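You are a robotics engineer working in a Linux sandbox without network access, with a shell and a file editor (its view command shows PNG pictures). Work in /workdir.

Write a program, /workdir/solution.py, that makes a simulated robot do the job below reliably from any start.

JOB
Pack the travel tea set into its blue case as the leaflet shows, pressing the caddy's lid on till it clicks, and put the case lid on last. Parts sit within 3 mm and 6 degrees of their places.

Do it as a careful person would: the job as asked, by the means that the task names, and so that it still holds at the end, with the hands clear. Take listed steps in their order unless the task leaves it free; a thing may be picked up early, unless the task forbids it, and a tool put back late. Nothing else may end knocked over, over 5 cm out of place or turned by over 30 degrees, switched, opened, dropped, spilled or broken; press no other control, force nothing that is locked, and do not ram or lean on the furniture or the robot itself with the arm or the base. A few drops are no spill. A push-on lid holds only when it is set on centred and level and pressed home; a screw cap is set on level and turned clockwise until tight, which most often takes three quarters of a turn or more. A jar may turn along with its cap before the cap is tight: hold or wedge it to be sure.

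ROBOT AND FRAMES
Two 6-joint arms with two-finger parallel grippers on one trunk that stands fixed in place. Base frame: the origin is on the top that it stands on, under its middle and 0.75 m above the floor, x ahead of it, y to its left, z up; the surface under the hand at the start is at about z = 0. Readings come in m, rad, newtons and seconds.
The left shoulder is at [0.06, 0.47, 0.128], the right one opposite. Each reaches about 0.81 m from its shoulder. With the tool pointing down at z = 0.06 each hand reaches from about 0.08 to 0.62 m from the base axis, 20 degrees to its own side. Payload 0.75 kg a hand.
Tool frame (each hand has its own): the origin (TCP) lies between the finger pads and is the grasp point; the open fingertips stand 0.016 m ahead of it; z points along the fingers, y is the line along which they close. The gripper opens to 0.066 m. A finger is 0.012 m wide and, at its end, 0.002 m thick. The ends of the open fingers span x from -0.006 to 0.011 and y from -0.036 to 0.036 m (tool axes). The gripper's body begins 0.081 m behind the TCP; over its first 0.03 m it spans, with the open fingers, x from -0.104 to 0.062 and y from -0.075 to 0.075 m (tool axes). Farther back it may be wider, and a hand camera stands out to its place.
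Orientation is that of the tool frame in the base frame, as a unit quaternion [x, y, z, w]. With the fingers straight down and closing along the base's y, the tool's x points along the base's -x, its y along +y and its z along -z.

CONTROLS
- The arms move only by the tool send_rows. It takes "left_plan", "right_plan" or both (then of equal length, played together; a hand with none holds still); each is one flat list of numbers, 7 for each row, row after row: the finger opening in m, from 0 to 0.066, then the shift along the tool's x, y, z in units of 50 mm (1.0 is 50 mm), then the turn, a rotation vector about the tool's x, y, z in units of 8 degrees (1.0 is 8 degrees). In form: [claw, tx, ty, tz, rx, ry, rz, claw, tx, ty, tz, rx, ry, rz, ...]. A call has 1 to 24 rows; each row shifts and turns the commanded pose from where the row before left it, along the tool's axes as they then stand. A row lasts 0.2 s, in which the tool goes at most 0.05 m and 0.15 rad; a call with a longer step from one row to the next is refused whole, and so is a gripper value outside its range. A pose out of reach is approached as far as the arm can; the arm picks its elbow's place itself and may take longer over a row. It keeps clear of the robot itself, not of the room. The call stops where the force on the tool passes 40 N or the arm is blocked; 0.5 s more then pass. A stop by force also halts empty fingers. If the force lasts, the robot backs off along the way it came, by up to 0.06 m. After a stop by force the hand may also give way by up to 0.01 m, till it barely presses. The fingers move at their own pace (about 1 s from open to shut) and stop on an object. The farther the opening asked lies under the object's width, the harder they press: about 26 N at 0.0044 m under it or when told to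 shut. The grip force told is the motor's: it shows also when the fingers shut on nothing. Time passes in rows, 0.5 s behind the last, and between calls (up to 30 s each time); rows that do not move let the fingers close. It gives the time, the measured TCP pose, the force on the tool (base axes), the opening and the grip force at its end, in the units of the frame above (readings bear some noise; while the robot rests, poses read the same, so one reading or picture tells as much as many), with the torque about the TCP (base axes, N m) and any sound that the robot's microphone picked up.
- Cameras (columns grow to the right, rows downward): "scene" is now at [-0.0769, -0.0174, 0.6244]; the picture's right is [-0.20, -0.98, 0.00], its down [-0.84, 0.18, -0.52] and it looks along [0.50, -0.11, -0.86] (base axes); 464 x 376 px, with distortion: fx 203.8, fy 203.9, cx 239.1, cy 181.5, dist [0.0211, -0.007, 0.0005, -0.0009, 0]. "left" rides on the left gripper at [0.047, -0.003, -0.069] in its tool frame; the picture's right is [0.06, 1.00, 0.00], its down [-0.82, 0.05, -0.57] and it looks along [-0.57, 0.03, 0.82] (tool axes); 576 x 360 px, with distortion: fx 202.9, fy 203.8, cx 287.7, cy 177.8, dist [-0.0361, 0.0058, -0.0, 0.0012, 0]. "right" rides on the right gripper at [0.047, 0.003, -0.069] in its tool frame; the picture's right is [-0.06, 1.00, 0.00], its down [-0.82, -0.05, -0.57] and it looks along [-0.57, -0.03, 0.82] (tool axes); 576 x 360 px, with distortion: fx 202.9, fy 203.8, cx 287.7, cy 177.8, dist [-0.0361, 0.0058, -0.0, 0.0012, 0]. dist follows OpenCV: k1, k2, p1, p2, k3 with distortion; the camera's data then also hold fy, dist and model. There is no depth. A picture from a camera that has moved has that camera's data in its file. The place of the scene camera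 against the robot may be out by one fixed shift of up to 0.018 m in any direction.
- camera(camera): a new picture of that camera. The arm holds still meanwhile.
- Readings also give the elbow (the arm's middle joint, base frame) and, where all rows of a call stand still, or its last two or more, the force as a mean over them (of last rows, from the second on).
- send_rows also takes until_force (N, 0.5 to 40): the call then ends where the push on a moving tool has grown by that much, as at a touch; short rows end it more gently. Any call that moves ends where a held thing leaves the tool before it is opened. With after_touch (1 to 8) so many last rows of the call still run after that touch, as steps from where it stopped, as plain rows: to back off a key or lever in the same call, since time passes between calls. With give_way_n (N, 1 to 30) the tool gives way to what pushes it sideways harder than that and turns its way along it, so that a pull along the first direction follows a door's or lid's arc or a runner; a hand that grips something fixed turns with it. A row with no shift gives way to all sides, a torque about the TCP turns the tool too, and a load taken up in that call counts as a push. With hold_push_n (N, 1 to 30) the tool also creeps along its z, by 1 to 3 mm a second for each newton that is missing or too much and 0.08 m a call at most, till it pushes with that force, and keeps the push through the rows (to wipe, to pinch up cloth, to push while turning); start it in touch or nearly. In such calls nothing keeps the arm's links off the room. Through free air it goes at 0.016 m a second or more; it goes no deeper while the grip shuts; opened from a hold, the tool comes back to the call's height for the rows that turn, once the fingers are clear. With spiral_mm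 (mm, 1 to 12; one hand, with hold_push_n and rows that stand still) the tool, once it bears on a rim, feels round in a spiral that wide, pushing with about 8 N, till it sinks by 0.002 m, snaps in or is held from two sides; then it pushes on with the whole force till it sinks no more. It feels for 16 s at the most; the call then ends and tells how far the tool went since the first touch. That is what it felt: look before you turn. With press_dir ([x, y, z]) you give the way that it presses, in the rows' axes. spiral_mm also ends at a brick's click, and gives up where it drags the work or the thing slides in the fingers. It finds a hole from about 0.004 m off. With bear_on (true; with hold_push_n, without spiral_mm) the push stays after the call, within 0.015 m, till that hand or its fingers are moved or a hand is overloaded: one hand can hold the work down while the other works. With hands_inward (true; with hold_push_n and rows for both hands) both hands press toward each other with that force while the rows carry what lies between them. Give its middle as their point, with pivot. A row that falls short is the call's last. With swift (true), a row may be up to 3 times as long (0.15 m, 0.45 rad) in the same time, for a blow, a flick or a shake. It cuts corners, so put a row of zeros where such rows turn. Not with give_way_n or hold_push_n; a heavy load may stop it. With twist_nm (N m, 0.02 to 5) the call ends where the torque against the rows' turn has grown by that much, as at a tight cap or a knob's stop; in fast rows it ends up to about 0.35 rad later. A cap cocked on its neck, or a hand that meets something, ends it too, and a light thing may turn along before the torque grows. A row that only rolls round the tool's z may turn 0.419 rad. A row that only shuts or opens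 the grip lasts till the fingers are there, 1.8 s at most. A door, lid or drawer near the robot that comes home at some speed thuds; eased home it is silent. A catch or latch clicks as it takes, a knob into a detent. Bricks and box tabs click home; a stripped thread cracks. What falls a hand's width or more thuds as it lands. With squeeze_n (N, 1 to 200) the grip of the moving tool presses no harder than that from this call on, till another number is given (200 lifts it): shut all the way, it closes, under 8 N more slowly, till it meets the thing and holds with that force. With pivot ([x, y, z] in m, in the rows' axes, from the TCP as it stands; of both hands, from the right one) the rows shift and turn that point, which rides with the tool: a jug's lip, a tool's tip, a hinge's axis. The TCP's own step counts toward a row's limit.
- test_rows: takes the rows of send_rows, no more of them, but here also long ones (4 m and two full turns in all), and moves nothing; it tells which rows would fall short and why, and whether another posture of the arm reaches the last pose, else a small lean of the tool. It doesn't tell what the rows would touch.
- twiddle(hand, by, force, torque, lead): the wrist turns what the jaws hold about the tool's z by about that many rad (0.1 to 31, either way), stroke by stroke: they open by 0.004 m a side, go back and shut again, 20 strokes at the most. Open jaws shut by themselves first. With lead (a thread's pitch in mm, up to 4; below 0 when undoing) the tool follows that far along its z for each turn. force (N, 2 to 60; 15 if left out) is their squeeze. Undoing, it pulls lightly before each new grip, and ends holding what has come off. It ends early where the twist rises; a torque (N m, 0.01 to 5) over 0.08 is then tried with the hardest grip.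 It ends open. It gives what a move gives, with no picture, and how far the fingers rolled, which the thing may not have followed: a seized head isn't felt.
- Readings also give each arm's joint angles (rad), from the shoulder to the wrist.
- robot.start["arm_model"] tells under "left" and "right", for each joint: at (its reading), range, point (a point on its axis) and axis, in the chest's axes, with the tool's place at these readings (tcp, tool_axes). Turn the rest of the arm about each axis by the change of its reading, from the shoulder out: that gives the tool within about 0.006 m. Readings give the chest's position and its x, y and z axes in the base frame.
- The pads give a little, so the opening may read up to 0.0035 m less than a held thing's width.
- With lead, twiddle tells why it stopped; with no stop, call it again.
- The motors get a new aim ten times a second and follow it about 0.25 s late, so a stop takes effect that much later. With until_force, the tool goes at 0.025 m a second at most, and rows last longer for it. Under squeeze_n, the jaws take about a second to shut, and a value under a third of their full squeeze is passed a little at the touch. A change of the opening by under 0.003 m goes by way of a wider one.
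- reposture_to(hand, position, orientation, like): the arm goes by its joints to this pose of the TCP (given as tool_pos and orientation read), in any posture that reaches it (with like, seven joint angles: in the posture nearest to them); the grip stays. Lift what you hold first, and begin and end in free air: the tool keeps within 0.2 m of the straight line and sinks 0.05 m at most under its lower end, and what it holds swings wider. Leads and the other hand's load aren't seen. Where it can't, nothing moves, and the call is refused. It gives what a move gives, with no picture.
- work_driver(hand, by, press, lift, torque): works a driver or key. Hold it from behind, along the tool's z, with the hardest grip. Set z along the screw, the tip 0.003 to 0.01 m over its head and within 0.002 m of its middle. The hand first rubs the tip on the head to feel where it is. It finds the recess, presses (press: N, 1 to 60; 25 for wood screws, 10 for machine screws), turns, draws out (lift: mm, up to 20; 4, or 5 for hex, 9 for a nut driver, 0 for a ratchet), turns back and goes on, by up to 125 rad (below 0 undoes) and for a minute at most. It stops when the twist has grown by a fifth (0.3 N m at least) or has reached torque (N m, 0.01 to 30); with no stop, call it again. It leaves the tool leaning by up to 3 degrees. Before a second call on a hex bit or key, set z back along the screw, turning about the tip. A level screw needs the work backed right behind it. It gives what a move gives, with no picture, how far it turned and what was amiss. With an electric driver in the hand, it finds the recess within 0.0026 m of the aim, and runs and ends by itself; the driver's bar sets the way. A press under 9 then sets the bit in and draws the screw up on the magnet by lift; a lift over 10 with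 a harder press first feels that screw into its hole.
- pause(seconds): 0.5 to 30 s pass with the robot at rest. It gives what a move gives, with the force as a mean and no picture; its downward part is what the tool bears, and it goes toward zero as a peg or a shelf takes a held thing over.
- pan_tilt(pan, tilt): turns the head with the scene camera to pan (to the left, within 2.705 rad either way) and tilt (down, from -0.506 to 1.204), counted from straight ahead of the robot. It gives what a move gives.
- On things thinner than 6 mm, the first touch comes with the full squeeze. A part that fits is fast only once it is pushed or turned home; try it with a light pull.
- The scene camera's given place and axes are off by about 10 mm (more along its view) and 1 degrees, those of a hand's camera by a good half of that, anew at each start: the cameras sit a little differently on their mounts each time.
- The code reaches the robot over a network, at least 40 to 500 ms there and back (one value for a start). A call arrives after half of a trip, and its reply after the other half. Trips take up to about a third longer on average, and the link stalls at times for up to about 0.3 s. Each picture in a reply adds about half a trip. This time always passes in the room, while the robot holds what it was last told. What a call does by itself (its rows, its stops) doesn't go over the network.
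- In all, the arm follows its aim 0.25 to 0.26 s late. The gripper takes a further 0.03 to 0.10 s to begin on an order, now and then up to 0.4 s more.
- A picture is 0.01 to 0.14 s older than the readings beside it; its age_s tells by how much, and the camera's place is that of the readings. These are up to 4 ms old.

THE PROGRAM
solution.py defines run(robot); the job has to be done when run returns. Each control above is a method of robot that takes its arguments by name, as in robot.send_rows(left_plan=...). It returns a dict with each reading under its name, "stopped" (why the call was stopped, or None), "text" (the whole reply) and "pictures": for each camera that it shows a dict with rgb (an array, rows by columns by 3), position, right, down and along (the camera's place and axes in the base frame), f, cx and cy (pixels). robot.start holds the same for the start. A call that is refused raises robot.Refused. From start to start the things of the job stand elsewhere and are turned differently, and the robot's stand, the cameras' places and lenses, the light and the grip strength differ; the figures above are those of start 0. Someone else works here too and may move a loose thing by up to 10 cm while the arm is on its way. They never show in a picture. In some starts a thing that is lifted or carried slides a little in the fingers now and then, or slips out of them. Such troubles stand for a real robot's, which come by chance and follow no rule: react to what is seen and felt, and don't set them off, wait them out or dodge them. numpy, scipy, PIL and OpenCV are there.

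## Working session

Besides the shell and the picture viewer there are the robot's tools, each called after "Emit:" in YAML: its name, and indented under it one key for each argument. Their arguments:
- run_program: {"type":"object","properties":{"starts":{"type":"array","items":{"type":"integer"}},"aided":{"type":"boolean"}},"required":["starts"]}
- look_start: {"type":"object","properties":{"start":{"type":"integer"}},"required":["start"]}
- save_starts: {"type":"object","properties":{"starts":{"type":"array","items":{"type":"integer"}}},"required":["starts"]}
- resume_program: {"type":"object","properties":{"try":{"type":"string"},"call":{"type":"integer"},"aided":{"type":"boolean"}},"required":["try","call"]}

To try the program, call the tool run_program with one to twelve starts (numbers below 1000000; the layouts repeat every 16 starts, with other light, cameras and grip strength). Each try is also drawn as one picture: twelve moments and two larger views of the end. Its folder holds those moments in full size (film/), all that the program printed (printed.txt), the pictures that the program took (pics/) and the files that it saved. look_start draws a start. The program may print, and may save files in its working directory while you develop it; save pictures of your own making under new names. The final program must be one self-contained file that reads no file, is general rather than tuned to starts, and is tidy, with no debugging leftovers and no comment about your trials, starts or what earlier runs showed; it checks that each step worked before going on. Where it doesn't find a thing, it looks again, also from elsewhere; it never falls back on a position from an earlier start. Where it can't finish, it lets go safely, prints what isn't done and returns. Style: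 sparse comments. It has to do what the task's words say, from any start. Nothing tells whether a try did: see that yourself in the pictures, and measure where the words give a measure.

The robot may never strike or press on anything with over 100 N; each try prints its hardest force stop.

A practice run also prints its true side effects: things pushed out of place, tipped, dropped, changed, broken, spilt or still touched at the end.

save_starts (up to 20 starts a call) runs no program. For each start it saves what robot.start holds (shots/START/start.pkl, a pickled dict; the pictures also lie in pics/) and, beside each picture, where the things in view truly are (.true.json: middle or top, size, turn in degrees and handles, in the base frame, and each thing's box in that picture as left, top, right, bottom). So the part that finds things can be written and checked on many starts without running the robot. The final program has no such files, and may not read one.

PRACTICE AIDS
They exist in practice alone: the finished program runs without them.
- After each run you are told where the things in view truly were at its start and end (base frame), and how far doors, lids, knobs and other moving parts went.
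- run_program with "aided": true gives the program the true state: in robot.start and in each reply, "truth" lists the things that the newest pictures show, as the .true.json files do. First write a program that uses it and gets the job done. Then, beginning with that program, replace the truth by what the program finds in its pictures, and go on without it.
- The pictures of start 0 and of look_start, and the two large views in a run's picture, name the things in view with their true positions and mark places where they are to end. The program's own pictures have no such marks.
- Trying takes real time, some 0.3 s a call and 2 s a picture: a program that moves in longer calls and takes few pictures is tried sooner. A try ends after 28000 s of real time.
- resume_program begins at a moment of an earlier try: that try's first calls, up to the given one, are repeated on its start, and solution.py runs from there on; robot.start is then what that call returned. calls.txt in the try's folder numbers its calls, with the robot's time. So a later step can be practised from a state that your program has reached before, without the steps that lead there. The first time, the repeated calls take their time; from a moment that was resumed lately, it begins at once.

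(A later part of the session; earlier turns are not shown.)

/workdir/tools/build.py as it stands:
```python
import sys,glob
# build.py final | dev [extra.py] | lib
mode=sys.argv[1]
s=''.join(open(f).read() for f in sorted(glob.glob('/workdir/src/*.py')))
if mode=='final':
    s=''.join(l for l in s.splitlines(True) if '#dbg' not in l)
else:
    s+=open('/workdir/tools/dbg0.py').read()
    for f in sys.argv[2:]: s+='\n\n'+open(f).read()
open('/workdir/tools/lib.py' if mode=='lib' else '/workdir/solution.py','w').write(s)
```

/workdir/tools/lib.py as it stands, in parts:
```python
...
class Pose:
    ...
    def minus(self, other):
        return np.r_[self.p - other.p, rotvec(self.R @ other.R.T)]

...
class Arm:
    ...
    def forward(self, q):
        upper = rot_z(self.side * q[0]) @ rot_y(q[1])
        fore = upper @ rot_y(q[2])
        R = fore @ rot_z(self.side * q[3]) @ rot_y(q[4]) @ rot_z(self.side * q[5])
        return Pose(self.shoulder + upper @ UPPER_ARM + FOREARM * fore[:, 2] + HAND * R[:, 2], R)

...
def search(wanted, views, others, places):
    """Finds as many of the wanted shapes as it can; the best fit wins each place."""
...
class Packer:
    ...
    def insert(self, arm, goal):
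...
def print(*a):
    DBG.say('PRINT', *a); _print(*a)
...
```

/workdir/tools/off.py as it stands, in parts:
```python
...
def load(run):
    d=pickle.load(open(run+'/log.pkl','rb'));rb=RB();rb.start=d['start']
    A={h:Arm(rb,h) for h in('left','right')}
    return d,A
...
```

```bash
cd /workdir && cat > tools/torq.py <<'E'
import sys;sys.path.insert(0,'/workdir/tools')
from off import *
import re,json
np.set_printoptions(precision=2,suppress=True,linewidth=200,floatmode='fixed',sign=' ')
def jac(a,q):
    P=a.forward(q);return np.array([a.forward(q+1e-6*e).minus(P)/1e-6 for e in np.eye(6)]).T
def rd(c,k): return np.array(json.loads(re.search(c['h']+'_'+k+r': (\[.*?\])',c['text']).group(1)))
def calls(run):
    d,A=load(run);out={}
    for h in A:
        C=[c for c in d['calls'] if c['h']==h]
        for c in C: c['tau']=-jac(A[h],c['q']).T@np.r_[rd(c,'force'),rd(c,'wrist_torque')]
        out[h]=C
    return out
if __name__=='__main__':
  X=[]
  for s in (1,2,4,5):
    for h,C in calls('runs/012_start%d'%s).items():
        F=[[] for _ in range(6)];B=[[] for _ in range(6)]
        for a,b in zip(C,C[1:]):
            if 'goal' in b and not b['opt'] and b['w']>.06:
                m=b['q']-a['q']
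                for j in range(6):
                    if 5e-3<abs(m[j])<.15 and b['n']<=6: (F if m[j]>0 else B)[j].append(b['tau'][j])
                if b['n']<=2: X.append((b['goal']-b['q']+b['lead'],b['tau']-a['tau'],m))
        print(s,h[0],'+',np.array([np.median(x) for x in F]),'-',np.array([np.median(x) for x in B]),'sd',np.array([np.std(np.r_[np.array(x)-np.median(x),np.array(y)-np.median(y)]) for x,y in zip(F,B)]))
  dc=np.array([x[0] for x in X]);dt=np.array([x[1] for x in X]);m=np.array([x[2] for x in X])
  for j in range(6):
    k=dc[:,j]@dt[:,j]/(dc[:,j]@dc[:,j]);k2=dt[:,j]@dt[:,j]/(dc[:,j]@dt[:,j]);print(j,'Kp %.0f..%.0f corr %.2f'%(k,k2,np.corrcoef(dc[:,j],dt[:,j])[0,1]),'resid mrad %.1f'%(np.std(dc[:,j]-dt[:,j]/k2)*1e3),'sd dc %.1f'%(dc[:,j].std()*1e3),len(dc))
E
python3 tools/torq.py
```

```text
1 l + [-0.14  1.08  1.28 -0.21 -0.31  0.08] - [-0.18 -2.10 -1.59  0.14  0.23 -0.07] sd [ 0.13  1.04  0.93  0.19  1.14  0.03]
1 r + [ 0.29  0.82  1.29 -0.05  0.06  0.06] - [-0.36 -1.15 -1.26 -0.01  1.00 -0.05] sd [ 0.38  0.96  0.93  0.18  1.30  0.03]
2 l + [ 0.18  1.17  1.48  0.02 -0.63  0.10] - [ 0.24 -2.22 -1.61  0.08  0.35 -0.08] sd [ 0.00  1.43  1.04  0.10  1.24  0.02]
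2 r + [ 0.12  0.90  1.59 -0.19 -0.06  0.09] - [-0.09 -1.31 -1.42  0.07  1.70 -0.10] sd [ 0.27  0.66  0.83  0.17  0.97  0.03]
4 l + [ 0.10  1.17  1.06 -0.12 -1.32  0.04] - [-0.37 -1.32 -1.34  0.08  0.12 -0.06] sd [ 0.21  0.87  0.70  0.07  0.75  0.06]
4 r + [ 0.03  1.07  2.20 -0.03 -0.17  0.05] - [ 0.00 -0.21 -2.18  0.01  1.25 -0.05] sd [ 0.33  1.19  1.00  0.12  1.24  0.03]
5 l + [ 0.20  0.94  1.16  0.01 -0.09  0.06] - [-0.25 -1.43 -1.17  0.14  0.09 -0.05] sd [ 0.16  1.01  0.92  0.09  1.16  0.03]
5 r + [ 0.28  1.09  1.05 -0.19 -0.06  0.04] - [-0.27 -1.36 -1.51  0.26  0.22 -0.07] sd [ 0.23  0.51  0.62  0.15  0.84  0.04]
0 Kp 55..381 corr 0.38 resid mrad 2.7 sd dc 2.9 201
1 Kp 81..189 corr 0.53 resid mrad 7.9 sd dc 9.3 201
2 Kp 105..314 corr 0.49 resid mrad 7.9 sd dc 9.0 201
3 Kp -2..-3098 corr -0.02 resid mrad 2.9 sd dc 2.9 201
4 Kp 16..2443 corr 0.09 resid mrad 5.6 sd dc 5.6 201
5 Kp 11..22 corr 0.70 resid mrad 4.4 sd dc 6.1 201
```

```bash
cd /workdir && cat > /tmp/t6.py <<'E'
import sys;sys.path.insert(0,'/workdir/tools')
from torq import *
d,A=load('runs/012_start2');h='right';a=A[h]
C=calls('runs/012_start2')[h];k=0
rows=[]
for z,b in zip(C,C[1:]):
    if 'goal' in b and not b['opt'] and b['w']>.06:
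        m=b['q']-z['q']
        if np.all(np.abs(m)>4e-3):
            rows.append((b,m))
for b,m in rows[:16]: print(np.sign(m).astype(int),rd(b,'force'),rd(b,'wrist_torque'),b['tau'])
# regress: wrench = W(q) * (tf*sign), for several W
for name in('full','dls.05','dls.1','dls.2'):
  for s in (1,2,5):
    d,A=load('runs/012_start%d'%s);X=[];Y=[]
    for h,C in calls('runs/012_start%d'%s).items():
      for z,b in zip(C,C[1:]):
        m=b['q']-z['q']
        if 'goal' in b and not b['opt'] and b['w']>.06 and np.all(np.abs(m)>2e-3) and b['n']<8:
            J=jac(A[h],b['q']);lam=0 if name=='full' else float(name[3:])
            W=-np.linalg.solve(J@J.T+lam**2*np.eye(6),J);X.append(W*np.sign(m));Y.append(np.r_[rd(b,'force'),rd(b,'wrist_torque')])
    X=np.array(X);Y=np.array(Y);w=np.array([1,1,1,10,10,10])
    x=np.linalg.lstsq((X*w[:,None]).reshape(-1,6),(Y*w).ravel(),rcond=None)[0];print(name,s,len(X),x,'res',(Y-X@x).std(0),'sd',Y.std(0))
E
python3 /tmp/t6.py
```

```text
[ 1 -1  1  1  1  1] [  5.50  11.20   5.10] [ 0.08 -0.10  0.04] [ 0.85  0.41  3.12  0.12  2.41  0.05]
[-1 -1  1 -1  1 -1] [ 3.20  1.20 -0.20] [ 0.02  0.05 -0.09] [ 0.16 -0.68  0.36 -0.00  0.64 -0.08]
[ 1  1 -1 -1  1 -1] [-7.40 -7.20 -7.20] [ 0.11 -0.07 -0.09] [ 0.40 -0.86 -2.84 -0.15 -1.62 -0.10]
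[ 1  1  1  1 -1  1] [-5.90 -9.80 -4.50] [-0.02 -0.04  0.08] [ 0.10 -1.77 -3.71  0.19 -2.35  0.08]
[ 1 -1  1 -1 -1 -1] [ 5.40  9.60  1.50] [-0.05  0.13 -0.16] [-0.13  0.21  3.05 -0.14  2.08 -0.17]
[ 1 -1  1 -1 -1  1] [ 3.70  5.90  0.00] [ 0.01 -0.10  0.11] [-0.07 -0.21  1.71  0.18  1.39  0.12]
[-1 -1  1  1  1 -1] [ 0.70  2.00 -1.80] [-0.01 -0.05 -0.18] [-0.08 -0.48 -0.31 -0.21  0.33 -0.18]
[ 1  1 -1 -1 -1  1] [ -4.00 -13.90  -2.50] [ 0.13  0.06 -0.12] [-0.44 -1.17 -3.78 -0.26 -2.76 -0.12]
[ 1  1 -1 -1 -1  1] [-3.40 -7.60 -1.10] [-0.09  0.01 -0.09] [-0.29 -0.51 -2.88 -0.15 -1.74 -0.09]
[ 1 -1  1 -1 -1 -1] [-0.70  7.20 -0.60] [ 0.12  0.10 -0.10] [-0.34  0.10  2.29  0.27  1.49 -0.14]
[-1  1  1 -1 -1 -1] [-1.10  1.40  3.20] [ 0.03  0.02 -0.14] [-0.21  0.90  1.31  0.05  0.20 -0.14]
[ 1  1 -1 -1  1 -1] [ -4.20 -17.90  -4.80] [ 0.09  0.03 -0.11] [ 0.77 -2.40 -4.06  0.25 -3.59 -0.11]
[ 1  1 -1  1  1 -1] [ -2.00 -12.10  -1.80] [-0.11  0.07 -0.11] [-0.65 -1.56 -2.86 -0.23 -2.55 -0.13]
[-1 -1  1  1  1 -1] [ 5.10  4.80  1.80] [ 0.02 -0.11 -0.13] [-0.03  0.11  2.28  0.01  1.52 -0.13]
[-1 -1 -1  1  1 -1] [ 0.40  1.00 -2.90] [-0.02  0.02 -0.07] [-0.09 -0.99 -0.74 -0.13  0.09 -0.07]
[-1 -1 -1  1  1 -1] [-0.60 -0.60 -3.70] [-0.01 -0.06 -0.09] [ 0.12 -1.04 -1.35  0.01 -0.23 -0.09]
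full 1 21 [ 0.04  0.04  0.05  0.02  0.01  0.00] res [ 4.91  7.17  3.22  0.20  0.08  0.13] sd [ 5.20  7.65  3.39  0.07  0.06  0.08]
full 2 20 [ 0.06  0.10  0.51 -0.02 -0.31  0.06] res [ 2.29  3.42  3.06  0.27  0.07  0.04] sd [ 3.01  4.97  3.44  0.06  0.07  0.09]
full 5 28 [ 0.04  0.18  0.16  0.00  0.08  0.04] res [ 3.11  4.04  2.60  0.18  0.17  0.05] sd [ 3.69  4.73  3.22  0.06  0.07  0.07]
dls.05 1 21 [ 0.01  0.18  0.66  0.03 -0.36  0.04] res [ 3.73  5.70  2.86  0.32  0.21  0.13] sd [ 5.20  7.65  3.39  0.07  0.06  0.08]
dls.05 2 20 [ 0.09  0.27  1.01 -0.04 -0.51  0.07] res [ 1.94  2.84  2.51  0.26  0.10  0.05] sd [ 3.01  4.97  3.44  0.06  0.07  0.09]
dls.05 5 28 [ 0.05  0.25  0.33 -0.01  0.02  0.03] res [ 2.90  3.72  2.42  0.20  0.18  0.06] sd [ 3.69  4.73  3.22  0.06  0.07  0.07]
dls.1 1 21 [ 0.02  0.43  1.33  0.03 -0.42  0.07] res [ 3.42  5.35  2.38  0.30  0.24  0.10] sd [ 5.20  7.65  3.39  0.07  0.06  0.08]
dls.1 2 20 [ 0.13  0.62  1.72 -0.06 -0.55  0.08] res [ 1.76  2.73  1.45  0.21  0.13  0.05] sd [ 3.01  4.97  3.44  0.06  0.07  0.09]
dls.1 5 28 [ 0.06  0.39  0.69 -0.02 -0.06  0.03] res [ 2.64  3.38  2.15  0.22  0.19  0.06] sd [ 3.69  4.73  3.22  0.06  0.07  0.07]
dls.2 1 21 [ 0.09  0.82  2.30  0.00  0.00  0.15] res [ 3.78  5.81  2.15  0.26  0.21  0.12] sd [ 5.20  7.65  3.39  0.07  0.06  0.08]
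dls.2 2 20 [ 0.14  0.97  2.56 -0.01  0.01  0.11] res [ 1.77  3.38  1.01  0.17  0.10  0.08] sd [ 3.01  4.97  3.44  0.06  0.07  0.09]
dls.2 5 28 [ 0.03  0.67  2.12 -0.01 -0.10  0.09] res [ 2.28  3.22  1.52  0.17  0.16  0.10] sd [ 3.69  4.73  3.22  0.06  0.07  0.07]
```

```bash
cd /workdir && ls -la && wc -l src/*.py tools/*.py
```

```text
total 124
drwxr-xr-x  9 agent agent  4096 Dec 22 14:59 .
drwxr-xr-x 22 root  root   4096 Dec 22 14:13 ..
drwxr-xr-x  2 agent agent  4096 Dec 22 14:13 pics
drwxr-xr-x 32 agent agent  4096 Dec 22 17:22 runs
drwxr-xr-x 18 agent agent  4096 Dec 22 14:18 shots
-rw-r--r--  1 agent agent 81923 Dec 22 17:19 solution.py
drwxr-xr-x  2 agent agent  4096 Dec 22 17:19 src
drwxr-xr-x  3 agent agent  4096 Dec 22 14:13 start0
drwxr-xr-x  2 agent agent  4096 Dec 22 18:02 tools
drwxr-xr-x  2 agent agent  4096 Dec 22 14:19 v
   186 src/10_geom.py
   191 src/20_arm.py
   233 src/30_shapes.py
    86 src/40_vision.py
   189 src/45_search.py
    82 src/50_calib.py
   126 src/60_plan.py
   135 src/65_table.py
   405 src/70_task.py
    19 tools/anmot.py
    25 tools/anmot2.py
    24 tools/anmot3.py
    23 tools/anmot4.py
    92 tools/bacase.py
    55 tools/base0.py
    10 tools/build.py
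    26 tools/cal0.py
    23 tools/cam.py
    21 tools/cover.py
    55 tools/dbg0.py
    25 tools/errfit.py
    12 tools/errmodel.py
    19 tools/kin.py
  1688 tools/lib.py
    19 tools/mock.py
    12 tools/mont.py
    54 tools/off.py
    13 tools/resume.py
    45 tools/rings.py
    15 tools/show.py
    34 tools/surv.py
    16 tools/survcal.py
    29 tools/torq.py
    24 tools/tplan.py
    16 tools/tsearch.py
    17 tools/undef.py
  4044 total
```

```bash
cd /workdir && cat src/00*.py src/10_geom.py src/20_arm.py src/30_shapes.py 2>/dev/null
```

```text
"""Packs the travel tea set: teapot, strainer, teapot lid, four cups, caddy, caddy lid, case lid.

Each arm is calibrated against the case with its own camera. Parts are located by fitting their
known shapes to picture edges, measured again in the fingers, and checked once they are set down.
"""
from collections import namedtuple
from functools import cached_property
from itertools import permutations, product

import cv2
import numpy as np
from scipy.optimize import least_squares
from scipy.spatial.transform import Rotation

MM = 0.001
DEG = np.pi / 180
UP = np.array([0.0, 0.0, 1.0])
DOWN = np.diag([-1.0, 1.0, -1.0])
norm = np.linalg.norm


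class Trouble(Exception):
    """A step did not work; it may be tried again."""


def rot(vector):
    return cv2.Rodrigues(np.asarray(vector, float))[0]


def rotvec(matrix):
    return Rotation.from_matrix(matrix).as_rotvec()


def rot_y(a):
    c, s = np.cos(a), np.sin(a)
    return np.array([[c, 0, s], [0, 1, 0], [-s, 0, c]])


def rot_z(a):
    c, s = np.cos(a), np.sin(a)
    return np.array([[c, -s, 0], [s, c, 0], [0, 0, 1]])


def wrap(a, period=2 * np.pi):
    return (a + period / 2) % period - period / 2


def unit(v):
    return v / np.maximum(norm(v, axis=-1, keepdims=True), 1e-12)


def lean(axis):
    """Rotation vector that takes the vertical to this axis."""
    return unit(np.array([-axis[1], axis[0], 0.0])) * np.arccos(np.clip(axis[2], -1, 1))


class Pose:
    def __init__(self, p=(0, 0, 0), R=np.eye(3)):
        self.p, self.R = np.array(p, float), np.array(R, float)

    def __matmul__(self, other):
        return Pose(self.p + self.R @ other.p, self.R @ other.R)

    def __call__(self, points):
        return np.asarray(points) @ self.R.T + self.p

    def inv(self):
        return Pose(-self.R.T @ self.p, self.R.T)

    def shifted(self, by):
        return Pose(self.p + by, self.R)

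    def raised(self, dz):
        return self.shifted(dz * UP)

    def nudged(self, x):
        return Pose(self.p + x[:3], rot(x[3:6]) @ self.R)

    def minus(self, other):
        return np.r_[self.p - other.p, rotvec(self.R @ other.R.T)]

    @property
    def axis(self):
        return self.R[:, 2]

    @property
    def tilt(self):
        return np.arccos(np.clip(self.R[2, 2], -1, 1))

    @property
    def yaw(self):
        level = rot(-lean(self.axis)) @ self.R
        return np.arctan2(level[1, 0], level[0, 0])


def upright(x, y, z, yaw=0.0):
    return Pose((x, y, z), rot_z(yaw))


def tool_pose(p, yaw, pitch=0.0, roll=0.0):
    """Fingers down, the camera looking toward yaw; pitch swings the fingers that way."""
    return Pose(p, rot_z(yaw) @ rot([roll, 0, 0]) @ rot_y(-pitch) @ DOWN)


class View:
    """One picture of a hand camera, with the joint readings that it was taken at."""

    def __init__(self, picture, arm, q):
        self.rgb = np.asarray(picture["rgb"])
        self.f = np.array([picture["f"], picture.get("fy", picture["f"])])
        self.centre = np.array([picture["cx"], picture["cy"]])
        self.dist = np.array(picture.get("dist", np.zeros(5)), float)
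        self.size = np.array(self.rgb.shape[1::-1])
        self.arm, self.q = arm, q
        self.place()
        self.hidden = arm.finger_mask(self)
        self.light = cv2.GaussianBlur(((self.rgb.astype(np.float32) + 10) / 100) ** 2.2, (0, 0), 0.6)
        self.grain = 0.03 + 2.5 * np.median(steepness(self.light[:, :-1], self.light[:, 1:])[1][~self.hidden[:, 1:]])

    def place(self):
        self.tool = self.arm.true_tool(self.q)
        self.pose = self.tool @ self.arm.true_mount()

    @cached_property
    def tints(self):
        """Red and blue against green, in logarithms."""
        level = np.log(cv2.GaussianBlur(self.rgb.astype(np.float32), (0, 0), 0.7) + 6)
        return level[..., ::2] - level[..., 1:2]

    @cached_property
    def colours(self):
        """For each of the set's colours, how well each pixel matches it (0 to 1)."""
        red, blue = np.moveaxis(self.tints - self.arm.beige.astype(np.float32), -1, 0)
        green, glare = -red - blue / 2, ramp(self.rgb.min(2).astype(np.float32), 200, 240)
        maps = {"mint": ramp(green, 0.04, 0.13) * ramp(blue, -0.02, 0.06) * ramp(blue, 0.36, 0.27),
                "tea": ramp(green, 0.08, 0.16) * ramp(np.abs(blue + 0.02), 0.15, 0.08),
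                "red": ramp(red + np.minimum(blue, 0) / 3, 0.12, 0.25),
                "gold": np.maximum(ramp(blue, -0.3, -0.5) * ramp(red, 0.5, 0.35), 0.7 * glare),
                "steel": ramp(np.abs(blue - 0.22), 0.18, 0.1) * ramp(np.abs(green + 0.03), 0.13, 0.06),
                "blue": ramp(blue, 0.33, 0.42),
                "dark": ramp(blue, 0.2, 0.3),
                "tan": ramp(red, 0.03, 0.09) * ramp(np.abs(blue + 0.07), 0.16, 0.08),
                "paper": ramp(np.hypot(red + 0.07, blue - 0.22), 0.14, 0.07) * ramp(self.light[..., 1], 0.6, 1.0),
                "beige": ramp(np.hypot(red, blue), 0.16, 0.08)}
        return {**maps, **{"not " + colour: 1 - maps[colour] for colour in ("blue", "paper", "beige")}}

    @cached_property
    def edge_map(self):
        """Edge clarity times (cos, sin) of twice the normal's angle."""
        scale = 4 * (2 * self.light.mean(2, keepdims=True)) ** 0.75
        gx, gy = cv2.Sobel(self.light, -1, 1, 0) / scale, cv2.Sobel(self.light, -1, 0, 1) / scale
        xx, yy, xy = (gx * gx).sum(2), (gy * gy).sum(2), (gx * gy).sum(2)
        return cv2.GaussianBlur(np.dstack([xx - yy, 2 * xy]) / (xx + yy + np.float32(4 * self.grain) ** 2)[..., None], (0, 0), 0.8)

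    def project(self, points):
        v = (points - self.pose.p) @ self.pose.R
        z = np.maximum(v[..., 2], 1e-3)
        x, y = v[..., 0] / z, v[..., 1] / z
        r2 = np.minimum(x * x + y * y, 4.0)
        k1, k2, p1, p2, k3 = self.dist
        scale = 1 + r2 * (k1 + r2 * (k2 + r2 * k3))
        u = x * scale + 2 * p1 * x * y + p2 * (r2 + 2 * x * x)
        w = y * scale + p1 * (r2 + 2 * y * y) + 2 * p2 * x * y
        return np.stack([u, w], -1) * self.f + self.centre

    def shows(self, uv):
        inside = np.all((uv > 2) & (uv < self.size - 3), axis=-1)
        x, y = np.moveaxis(np.clip(uv, 0, self.size - 1).astype(int), -1, 0)
        return inside & ~self.hidden[y, x]


def ramp(x, zero, one):
    return np.clip((x - zero) / (one - zero), 0, 1)


def steepness(a, b):
    """The step in light between two samples, plain and weighed against their brightness."""
    step = norm(a - b, axis=-1)
    return step, step / (a + b).mean(-1) ** 0.75


def sample(image, uv):
    flat = np.clip(uv, -1e4, 1e4).astype(np.float32).reshape(-1, uv.shape[-2], 2)
    out = np.concatenate([cv2.remap(image, flat[i:i + 30000], None, cv2.INTER_LINEAR, borderMode=cv2.BORDER_REPLICATE)
                          for i in range(0, len(flat), 30000)])
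    return out.reshape(uv.shape[:-1] + image.shape[2:])


# ---------------------------------------------------------------- arms

FULL_OPEN = 0.066
TIP, PAD = 0.017, 0.0025  # the fingertips' middle along the tool's z and x
UPPER_ARM, FOREARM, HAND = np.array([0.06, 0.0, 0.3]), 0.3, 0.1996
REACH = 0.598
STICTION = np.array([3.2, 9.0, 6.0, 2.0, 1.0, 5.0]) * 1e-3
# joint offsets, camera shift and turn on the hand, shift and turn of the arm's foot
CALIBRATION_SPREAD = np.repeat([0.015, 0.04, 0.007, 0.012, 0.004, 0.01], 3)
# finger outline: height over the TCP, half width, thickness
FINGER = np.array([[-17, 5.5, 2], [-6, 9, 7], [5, 13, 12], [25, 20, 21], [50, 28, 27], [78, 22, 27]]) * MM


class Arm:
    def __init__(self, robot, name):
        self.robot, self.name = robot, name
        self.side = 1 if name == "right" else -1
        model = robot.start["arm_model"][name]
        self.shoulder = np.array(model["point"][1]) + robot.start["chest position"]
        self.limits = np.delete(model["range"], 2, axis=0)
        self.calibration = np.zeros(18)
        self.beige = np.array([0.04, -0.21])
        self.slack = np.zeros(6)
        self.load, self.load_width = None, 0.0
        self.take_in(robot.start)
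        self.opening = FULL_OPEN if self.width > FULL_OPEN - 2 * MM else self.width
        self.mount = self.forward(self.q).inv() @ self.given_pose(robot.start["pictures"][name])

    def forward(self, q):
        upper = rot_z(self.side * q[0]) @ rot_y(q[1])
        fore = upper @ rot_y(q[2])
        R = fore @ rot_z(self.side * q[3]) @ rot_y(q[4]) @ rot_z(self.side * q[5])
        return Pose(self.shoulder + upper @ UPPER_ARM + FOREARM * fore[:, 2] + HAND * R[:, 2], R)

    def inverse(self, pose):
        w = pose.p - HAND * pose.axis - self.shoulder
        upper, crank = norm(UPPER_ARM), np.arctan2(UPPER_ARM[0], UPPER_ARM[2])
        bend = np.arccos(np.clip((w @ w - upper ** 2 - FOREARM ** 2) / (2 * upper * FOREARM), -1, 1))
        azimuth = np.arctan2(w[1], w[0])
        rise = np.arctan2(np.hypot(*w[:2]), w[2]) - np.arctan2(FOREARM * np.sin(bend), upper + FOREARM * np.cos(bend))
        M = (rot_z(azimuth) @ rot_y(rise + bend)).T @ pose.R
        return np.array([self.side * azimuth, rise - crank, bend + crank, self.side * np.arctan2(M[1, 2], M[0, 2]),
                         np.arccos(np.clip(M[2, 2], -1, 1)), self.side * np.arctan2(M[2, 1], -M[2, 0])])

    def foot(self, c):
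        R = rot(c[15:18])
        return Pose(self.shoulder - R @ self.shoulder + c[12:15], R)

    def true_tool(self, q, c=None):
        c = self.calibration if c is None else c
        return self.foot(c) @ self.forward(q + c[:6])

    def true_mount(self, c=None):
        return self.mount.nudged((self.calibration if c is None else c)[6:12])

    def joints_for(self, pose):
        return self.inverse(self.foot(self.calibration).inv() @ pose) - self.calibration[:6]

    def stretch(self, pose):
        return norm(pose.p - HAND * pose.axis - self.shoulder)

    def reaches(self, pose, spare=0.0):
        if not 0.2 < self.stretch(pose) < REACH - spare:
            return False
        q = self.joints_for(pose)
        within = np.all((q > self.limits[:, 0] + 0.08 + 10 * spare) & (q < self.limits[:, 1] - 0.08 - 10 * spare))
        return bool(within and q[4] > 0.35 and abs(q[3]) < 1.5)

    def eased(self, pose):
        """The pose, leaned away from the shoulder as far as it takes to bring it into reach."""
        step = rot(DEG * unit(np.cross(-pose.axis, self.shoulder - pose.p)))
        for _ in range(45):
            if self.stretch(pose) < REACH:
                break
            pose = Pose(pose.p, step @ pose.R)
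        return pose

    @property
    def pose(self):
        return self.true_tool(self.q)

    def take_in(self, reply):
        self.reply = reply
        joints = np.delete(reply[self.name + "_joint angles"], 2)
        self.q = self.inverse(Pose(reply[self.name + "_tool_pos"], self.forward(joints).R))
        self.width = reply[self.name + "_grip_width"]
        self.force = np.array(reply.get(self.name + "_mean force", reply[self.name + "_force"]))

    @staticmethod
    def given_pose(picture):
        u, _, vt = np.linalg.svd(np.array([picture["right"], picture["down"], picture["along"]], float).T)
        return Pose(picture["position"], u @ vt)

    def look(self):
        picture = self.robot.camera(camera=self.name)["pictures"][self.name]
        return self.view_of(picture)

    def view_of(self, picture):
        view = View(picture, self, self.inverse(self.given_pose(picture) @ self.mount.inv()))
        DBG.view(view, picture) #dbg
        return view

    def finger_mask(self, view):
        mask = np.zeros(view.rgb.shape[:2], np.uint8)
        for side in (-1, 1):
            rings = [[(x, side * (self.width / 2 + y), -h) for x in (PAD - w, PAD + w) for y in (0, t)] for h, w, t in FINGER[:5]]
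            uv = view.project(view.tool(np.array(rings)))
            for a, b in zip(uv[:-1], uv[1:]):
                cv2.fillConvexPoly(mask, cv2.convexHull(np.clip(np.r_[a, b], -3000, 3000).astype(np.int32)), 1)
        return cv2.dilate(mask, np.ones((9, 9), np.uint8)) > 0

    def send(self, rows, **options):
        try:
            reply = self.robot.send_rows(**{self.name + "_plan": [float(v) for row in rows for v in row]}, **options)
        except self.robot.Refused as refusal:
            raise Trouble(f"the {self.name} arm refused a move: {refusal}")
        self.take_in(reply)
        DBG.sent(self, rows, options) #dbg
        if self.load and self.width < self.load_width - 5 * MM:
            name, self.load = self.load.shape.name, None
            raise Trouble(f"the {name} slipped out of the fingers")
        return reply

    def take(self, load):
        self.load, self.load_width = load, self.width

    def push(self, force, **options):
        return self.hold_still(10, hold_push_n=force, press_dir=[float(v) for v in -UP @ self.pose.R], **options)

    def hold_still(self, rows, **options):
        return self.send([[self.opening, 0, 0, 0, 0, 0, 0]] * rows, **options)

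    def set_opening(self, opening, **options):
        self.opening = float(np.clip(opening, 0, FULL_OPEN))
        return self.hold_still(2, **options)

    def line(self, start, end, step):
        """Poses on a straight line; the wrist rolls the way that its limits allow."""
        def split(pose):
            tilt = lean(-pose.axis)
            level = rot(-tilt) @ pose.R @ DOWN
            w = pose.p - HAND * pose.axis - self.shoulder
            azimuth = np.arctan2(w[1], w[0])
            return np.r_[pose.p, tilt, azimuth + wrap(np.arctan2(level[1, 0], level[0, 0]) - azimuth)]
        a, b = split(start), split(end)
        count = int(max(norm(b[:3] - a[:3]) / step, norm(b[3:] - a[3:]) / 0.12)) + 1
        return [Pose(s[:3], rot(s[3:6]) @ rot_z(s[6]) @ DOWN) for s in np.linspace(a, b, count + 1)[1:]]

    def move(self, *targets, step=0.035, **options):
        """Follows straight lines, leading each joint by its stiction. Tells whether the move ran to its end."""
        path = [self.pose]
        for target in targets:
            path += self.line(path[-1], target, step)
        path = [self.eased(pose) for pose in path[1:]]
        if not self.reaches(path[-1], -3 * MM):
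            raise Trouble(f"the {self.name} arm can't reach {path[-1].p.round(3)}")
        joints = [self.joints_for(pose) for pose in path]
        for first in range(0, len(joints), 20):
            if not self.follow(joints[first:first + 20], options):
                return False
        return True

    def follow(self, joints, options):
        rows, slack, anchor, last = [], self.slack, self.q, self.forward(self.q)
        for q in joints:
            moved = np.abs(q - anchor) > 0.5e-3
            slack, anchor = np.where(moved, np.sign(q - anchor) * STICTION, slack), np.where(moved, q, anchor)
            aim = self.forward(q + slack - self.slack)
            step = last.inv() @ aim
            parts = int(max(norm(step.p) / 0.049, norm(rotvec(step.R)) / 0.148)) + 1
            rows += [[self.opening, *(step.p / 0.05 / parts), *(rotvec(step.R) / (8 * DEG) / parts)]] * parts
            last = aim
        for first in range(0, len(rows), 24):
            reply = self.send(rows[first:first + 24], **options)
            if reply["stopped"] or "short by" in reply["text"]:
                self.slack = np.zeros(6)
                return False
        DBG.calls[-1].update(goal=joints[-1], lead=slack - self.slack, slack0=self.slack) #dbg
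        self.slack = np.clip(slack + joints[-1] - self.q, -STICTION, STICTION)
        return True

    def settle(self, target, tolerance=1.0 * MM, tries=4):
        for _ in range(tries):
            error = self.pose.minus(target)
            if norm(error[:2]) < tolerance and abs(error[2]) < 2 * tolerance and norm(error[3:]) < 0.7 * DEG:
                return True
            if not self.move(target):
                return False
        return False


# ---------------------------------------------------------------- shapes

ANGLES = np.arange(40) * 2 * np.pi / 40
RING = np.stack([np.cos(ANGLES), np.sin(ANGLES), 0 * ANGLES], -1)
AROUND = np.cross(UP, RING)


def circle(r, z, x=0.0, y=0.0):
    return np.c_[RING * r + [x, y, z], AROUND]


def segment(a, b, spacing=4 * MM):
    a, b = np.asarray(a, float), np.asarray(b, float)
    count = int(norm(b - a) / spacing + 0.77) or 1
    return np.c_[a + (np.arange(count)[:, None] + 0.5) / count * (b - a), np.tile(unit(b - a), (count, 1))]


def rectangle(half, z, spacing=8 * MM):
    corners = [(sx * half[0], sy * half[1], z) for sx, sy in ((1, 1), (-1, 1), (-1, -1), (1, -1), (1, 1))]
    return np.vstack([segment(a, b, spacing) for a, b in zip(corners, corners[1:])])


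def rod_edges(a, b, radius, eye):
    side = radius * unit(np.cross(b - a, eye - a))
    return np.vstack([segment(a + s, b + s, 3 * MM) for s in (side, -side)])


def rod_distance(points, a, b, radius):
    along = np.clip((points - a) @ (b - a) / norm(b - a) ** 2, 0, 1)
    return norm(points - a - along[..., None] * (b - a), axis=-1) - radius


def box_distance(points, half, bottom, top):
    d = np.abs(points - [0, 0, (top + bottom) / 2]) - [half[0], half[1], (top - bottom) / 2]
    return norm(np.maximum(d, 0), axis=-1) + np.minimum(d.max(-1), 0)


class Round:
    """A turned part; its origin is the middle of its base. Measures are (radius, height) in mm."""

    def __init__(self, name, section, rings, paint):
        self.name = name
        self.section = np.array(section, float) * MM
        self.radius, self.height = self.section.max(0)
        self.middle = UP * self.height / 2
        self.bound = np.hypot(self.radius, self.height / 2)
        self.rings = np.vstack([circle(r * MM, z * MM) for r, z in rings])
        self.top = self.rings[:len(RING), :3]
        self.paint = [(colour, np.vstack([circle(r * MM, z * MM)[::3, :3] for r, z in at])) for colour, at in paint]
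        self.hull = np.vstack([circle(r, z)[::2, :3] for r, z in self.section if r > 0])
        r, z = np.meshgrid(np.arange(0, 70, 0.25), np.arange(-40, 110, 0.25), indexing="ij")
        body = np.zeros(r.shape, np.uint8)
        cv2.fillPoly(body, [np.round((np.array(section)[:, ::-1] + [40, 0]) * 4).astype(np.int32)], 1)
        self.table = (cv2.distanceTransform(1 - body, cv2.DIST_L2, 5) - cv2.distanceTransform(body, cv2.DIST_L2, 5)) * MM / 4

    def edges(self, eye):
        out = [self.rings]
        for (r0, z0), (r1, z1) in zip(self.section, self.section[1:]):
            if z1 - z0 > 4 * MM:
                cosine = (r0 + (r1 - r0) / (z1 - z0) * (eye[2] - z0)) / max(np.hypot(*eye[:2]), 1e-6)
                for sign in (-1, 1) if abs(cosine) < 0.95 else ():
                    way = rot_z(np.arctan2(eye[1], eye[0]) + sign * np.arccos(cosine))[:, 0]
                    out.append(segment(r0 * way + z0 * UP, r1 * way + z1 * UP))
        return np.vstack(out)

    def distance(self, points):
        i = np.hypot(points[..., 0], points[..., 1]) * 4000
        j = points[..., 2] * 4000 + 160
        ic, jc = np.minimum(i, 279), np.clip(j, 0, 599)
        return self.table[(ic + 0.5).astype(int), (jc + 0.5).astype(int)] + np.hypot(i - ic, j - jc) / 4000


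class Teapot(Round):
    """The spout points along x."""
    SPOUT = np.array([28.0, 0, 34]) * MM, np.array([38.5, 0, 54]) * MM, 3.5 * MM

    def __init__(self, *args):
        super().__init__(*args)
        self.bound += 12 * MM
        self.body, self.hull = self.hull, np.vstack([self.hull, self.SPOUT[1] + 3.5 * MM * RING[::5]])

    def spout_edges(self, eye):
        root, tip, radius = self.SPOUT
        mouth = circle(radius, 0)[::3].reshape(-1, 2, 3) @ rot(lean(unit(tip - root))).T + [tip, 0 * tip]
        return np.vstack([rod_edges(root, tip, radius, eye), mouth.reshape(-1, 6)])

    def edges(self, eye):
        return np.vstack([super().edges(eye), self.spout_edges(eye)])

    def distance(self, points):
        return np.minimum(super().distance(points), rod_distance(points, *self.SPOUT))


class Case:
    """The origin is the middle of the insert's top; y runs along the case."""
    name = "case"
    POCKETS = np.array([[31.2, 66.3, 29.7], [35.1, -70.1, 23.7], [36.1, -4.9, 22.2],
                        [-37.1, 66.3, 22.2], [-37.1, -2.9, 22.2], [-37.1, -70.1, 22.2]]) * MM
    INSERT, BASE = np.array([69.4, 103.6]) * MM, np.array([74, 108]) * MM
    FLOOR, LEDGE, BOTTOM = -19.6 * MM, -11 * MM, -28 * MM
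    middle, bound = np.zeros(3), 0.135

    def __init__(self):
        rims = [circle(r, z, x, y) for x, y, r in self.POCKETS for z in (0, self.FLOOR)]
        self.lines = np.vstack(rims + [rectangle(self.INSERT, 0), rectangle(self.INSERT, self.LEDGE), rectangle(self.BASE, self.BOTTOM)])
        self.hull = np.vstack([rectangle(self.BASE, self.BOTTOM), rectangle(self.INSERT, 0)])[:, :3]
        grid = np.array([(x, y, 0) for x in np.linspace(-0.063, 0.063, 9) for y in np.linspace(-0.097, 0.097, 13)])
        self.paint = [("dark", np.vstack([circle(r / 2, self.FLOOR, x, y)[::4, :3] for x, y, r in self.POCKETS])),
                      ("beige", grid[self.distance(grid - [0, 0, 5 * MM]) < -4 * MM])]

    def edges(self, eye):
        return self.lines

    def distance(self, points):
        d = np.minimum(box_distance(points, self.INSERT, self.BOTTOM, 0), box_distance(points, self.BASE, self.BOTTOM, self.LEDGE))
        for x, y, r in self.POCKETS:
            d = np.maximum(d, np.minimum(r - np.hypot(points[..., 0] - x, points[..., 1] - y), points[..., 2] - self.FLOOR))
        return d


class CaseLid:
    """The origin is the middle of its open underside; the handle runs along y."""
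    name = "case lid"
    HALF, TOP, BAR_HEIGHT, BAR_HALF, BAR_RADIUS = Case.BASE, 86 * MM, 113 * MM, 38 * MM, 6 * MM
    middle, bound, height = UP * 0.055, 0.145, 0.119

    def __init__(self):
        posts = [segment((x, y, 0), (x, y, self.TOP), 8 * MM) for x in (-self.HALF[0], self.HALF[0]) for y in (-self.HALF[1], self.HALF[1])]
        self.lines = np.vstack([rectangle(self.HALF, 0), rectangle(self.HALF, self.TOP)] + posts)
        self.bar = np.array([0, -self.BAR_HALF, self.BAR_HEIGHT]), np.array([0, self.BAR_HALF, self.BAR_HEIGHT]), self.BAR_RADIUS
        self.hull = self.lines[:, :3]
        self.paint = [("blue", np.vstack([rectangle(self.HALF * s, z, 0.03)[:, :3] for s, z in ((0.85, self.TOP), (0.55, self.TOP), (1, 0.045))])),
                      ("not blue", rectangle(self.HALF + 0.015, 0, 0.03)[:, :3]),
                      ("tan", segment(*self.bar[:2])[:, :3] + self.BAR_RADIUS * UP)]

    def edges(self, eye):
        return np.vstack([self.lines, rod_edges(*self.bar, eye)])

    def distance(self, points):
        return np.minimum(box_distance(points, self.HALF, 0, self.TOP), rod_distance(points, *self.bar))


class Slab:
    """A flat board; the origin is the middle of its face."""
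    middle = np.zeros(3)

    def __init__(self, name, half, thickness, colour):
        self.name, self.half, self.thickness = name, np.array(half), thickness
        self.bound = norm(half)
        self.lines = rectangle(self.half, 0, 0.012)
        self.hull = self.lines[:, :3]
        self.paint = [(colour, rectangle(self.half - 0.008, 0, 0.04)[:, :3]),
                      ("not " + colour, rectangle(self.half + 0.012, 0, 0.04)[:, :3])]

    def edges(self, eye):
        return self.lines

    def distance(self, points):
        return box_distance(points, self.half, -self.thickness, 0)


class Post:
    """A part of the robot's own body."""

    def __init__(self, a, b, radius):
        self.rod = np.array(a, float), np.array(b, float), radius
        self.middle, self.bound = (self.rod[0] + b) / 2, norm(self.rod[0] - b) / 2 + radius

    def distance(self, points):
        return rod_distance(points, *self.rod)


class Group:
    """The case with what is packed in it; the members' poses are in the case's frame."""
    name, middle, bound, hull = "case", np.zeros(3), 0.15, Case().hull

    def __init__(self, members):
        self.members = members
        self.paint = [(colour, m.pose(spots)) for m in members for colour, spots in m.shape.paint]

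    def edges(self, eye):
        parts = [(m.pose, m.shape.edges(m.pose.inv()(eye))) for m in self.members]
        return np.vstack([np.c_[pose(e[:, :3]), e[:, 3:] @ pose.R.T] for pose, e in parts])

    def distance(self, points):
        return np.min([m.distance(points) for m in self.members], 0)


CUP = Round("cup", [(0, 0), (18, 0), (20.3, 5), (22.5, 40), (19.5, 40), (16.5, 4), (0, 4)],
            [(22.5, 40), (19.5, 40), (20.3, 5)], [("mint", [(21, 40), (22, 33)])])
TEAPOT = Teapot("teapot", [(0, 0), (26, 0), (28.4, 4), (28.5, 40), (26, 56), (23, 56), (22.5, 3.6), (0, 3.6)],
                [(26, 56), (23, 56), (28.3, 3.8)], [("mint", [(24.5, 56), (27.2, 48)])])
STRAINER = Round("strainer", [(0, 0), (20.5, 0), (21, 36), (25.5, 36), (25.5, 47), (23.5, 47), (23.5, 37), (20, 37), (19.5, 2), (0, 2)],
                 [(25.5, 47), (23.5, 47), (25.5, 36), (20.5, 1.5)], [("steel", [(24.5, 47), (21.5, 37), (20, 25), (10, 2)])])
TEAPOT_LID = Round("teapot lid", [(0, 0), (21.5, 0), (21.5, 7), (26, 7), (26, 9.5), (7, 12.5), (7.9, 24.7), (5.8, 27), (0, 27)],
                   [(26, 9.5), (7.9, 24.7), (5.8, 27)], [("mint", [(22, 10.2), (14, 11.4), (3, 27)])])
CADDY = Round("caddy", [(0, 0), (22.5, 0), (22.5, 52), (20.5, 52), (20.5, 62), (0, 62)],
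              [(19.4, 62), (20.5, 52), (22.5, 52), (22.5, 0.5)], [("red", [(22.5, 8), (22.5, 25), (22.5, 47)]), ("tea", [(8, 62), (15, 62)])])
CADDY_LID = Round("caddy lid", [(0, 0), (23, 0), (23, 14), (22, 15), (0, 15)],
                  [(22.6, 14.6), (23, 0)], [("gold", [(8, 15), (17, 15), (23, 8)])])
CASE, CASE_LID = Case(), CaseLid()
BOARD = Slab("board", (0.145, 0.32), 0.009, "beige")
LEAFLET = Slab("leaflet", (0.153, 0.21), 0.02, "paper")


class Thing:
    """A shape at a pose. Doubt is how far its turn about its own axis may be off."""

    def __init__(self, shape, pose, score=0.0, doubt=0.0):
        self.shape, self.pose, self.score, self.doubt = shape, pose, score, doubt
        self.support, self.covariance = 0.0, None

    def at(self, pose):
        return Thing(self.shape, pose, self.score, self.doubt)

    @property
    def middle(self):
        return self.pose(self.shape.middle)

    @property
    def hull(self):
        return self.pose(self.shape.hull)

    def distance(self, points):
        return self.shape.distance((points - self.pose.p) @ self.pose.R)


def pieces(things):
    """The things, with groups taken apart."""
    return [piece for t in things
            for piece in ([m.at(t.pose @ m.pose) for m in t.shape.members] if isinstance(t.shape, Group) else [t])]
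```

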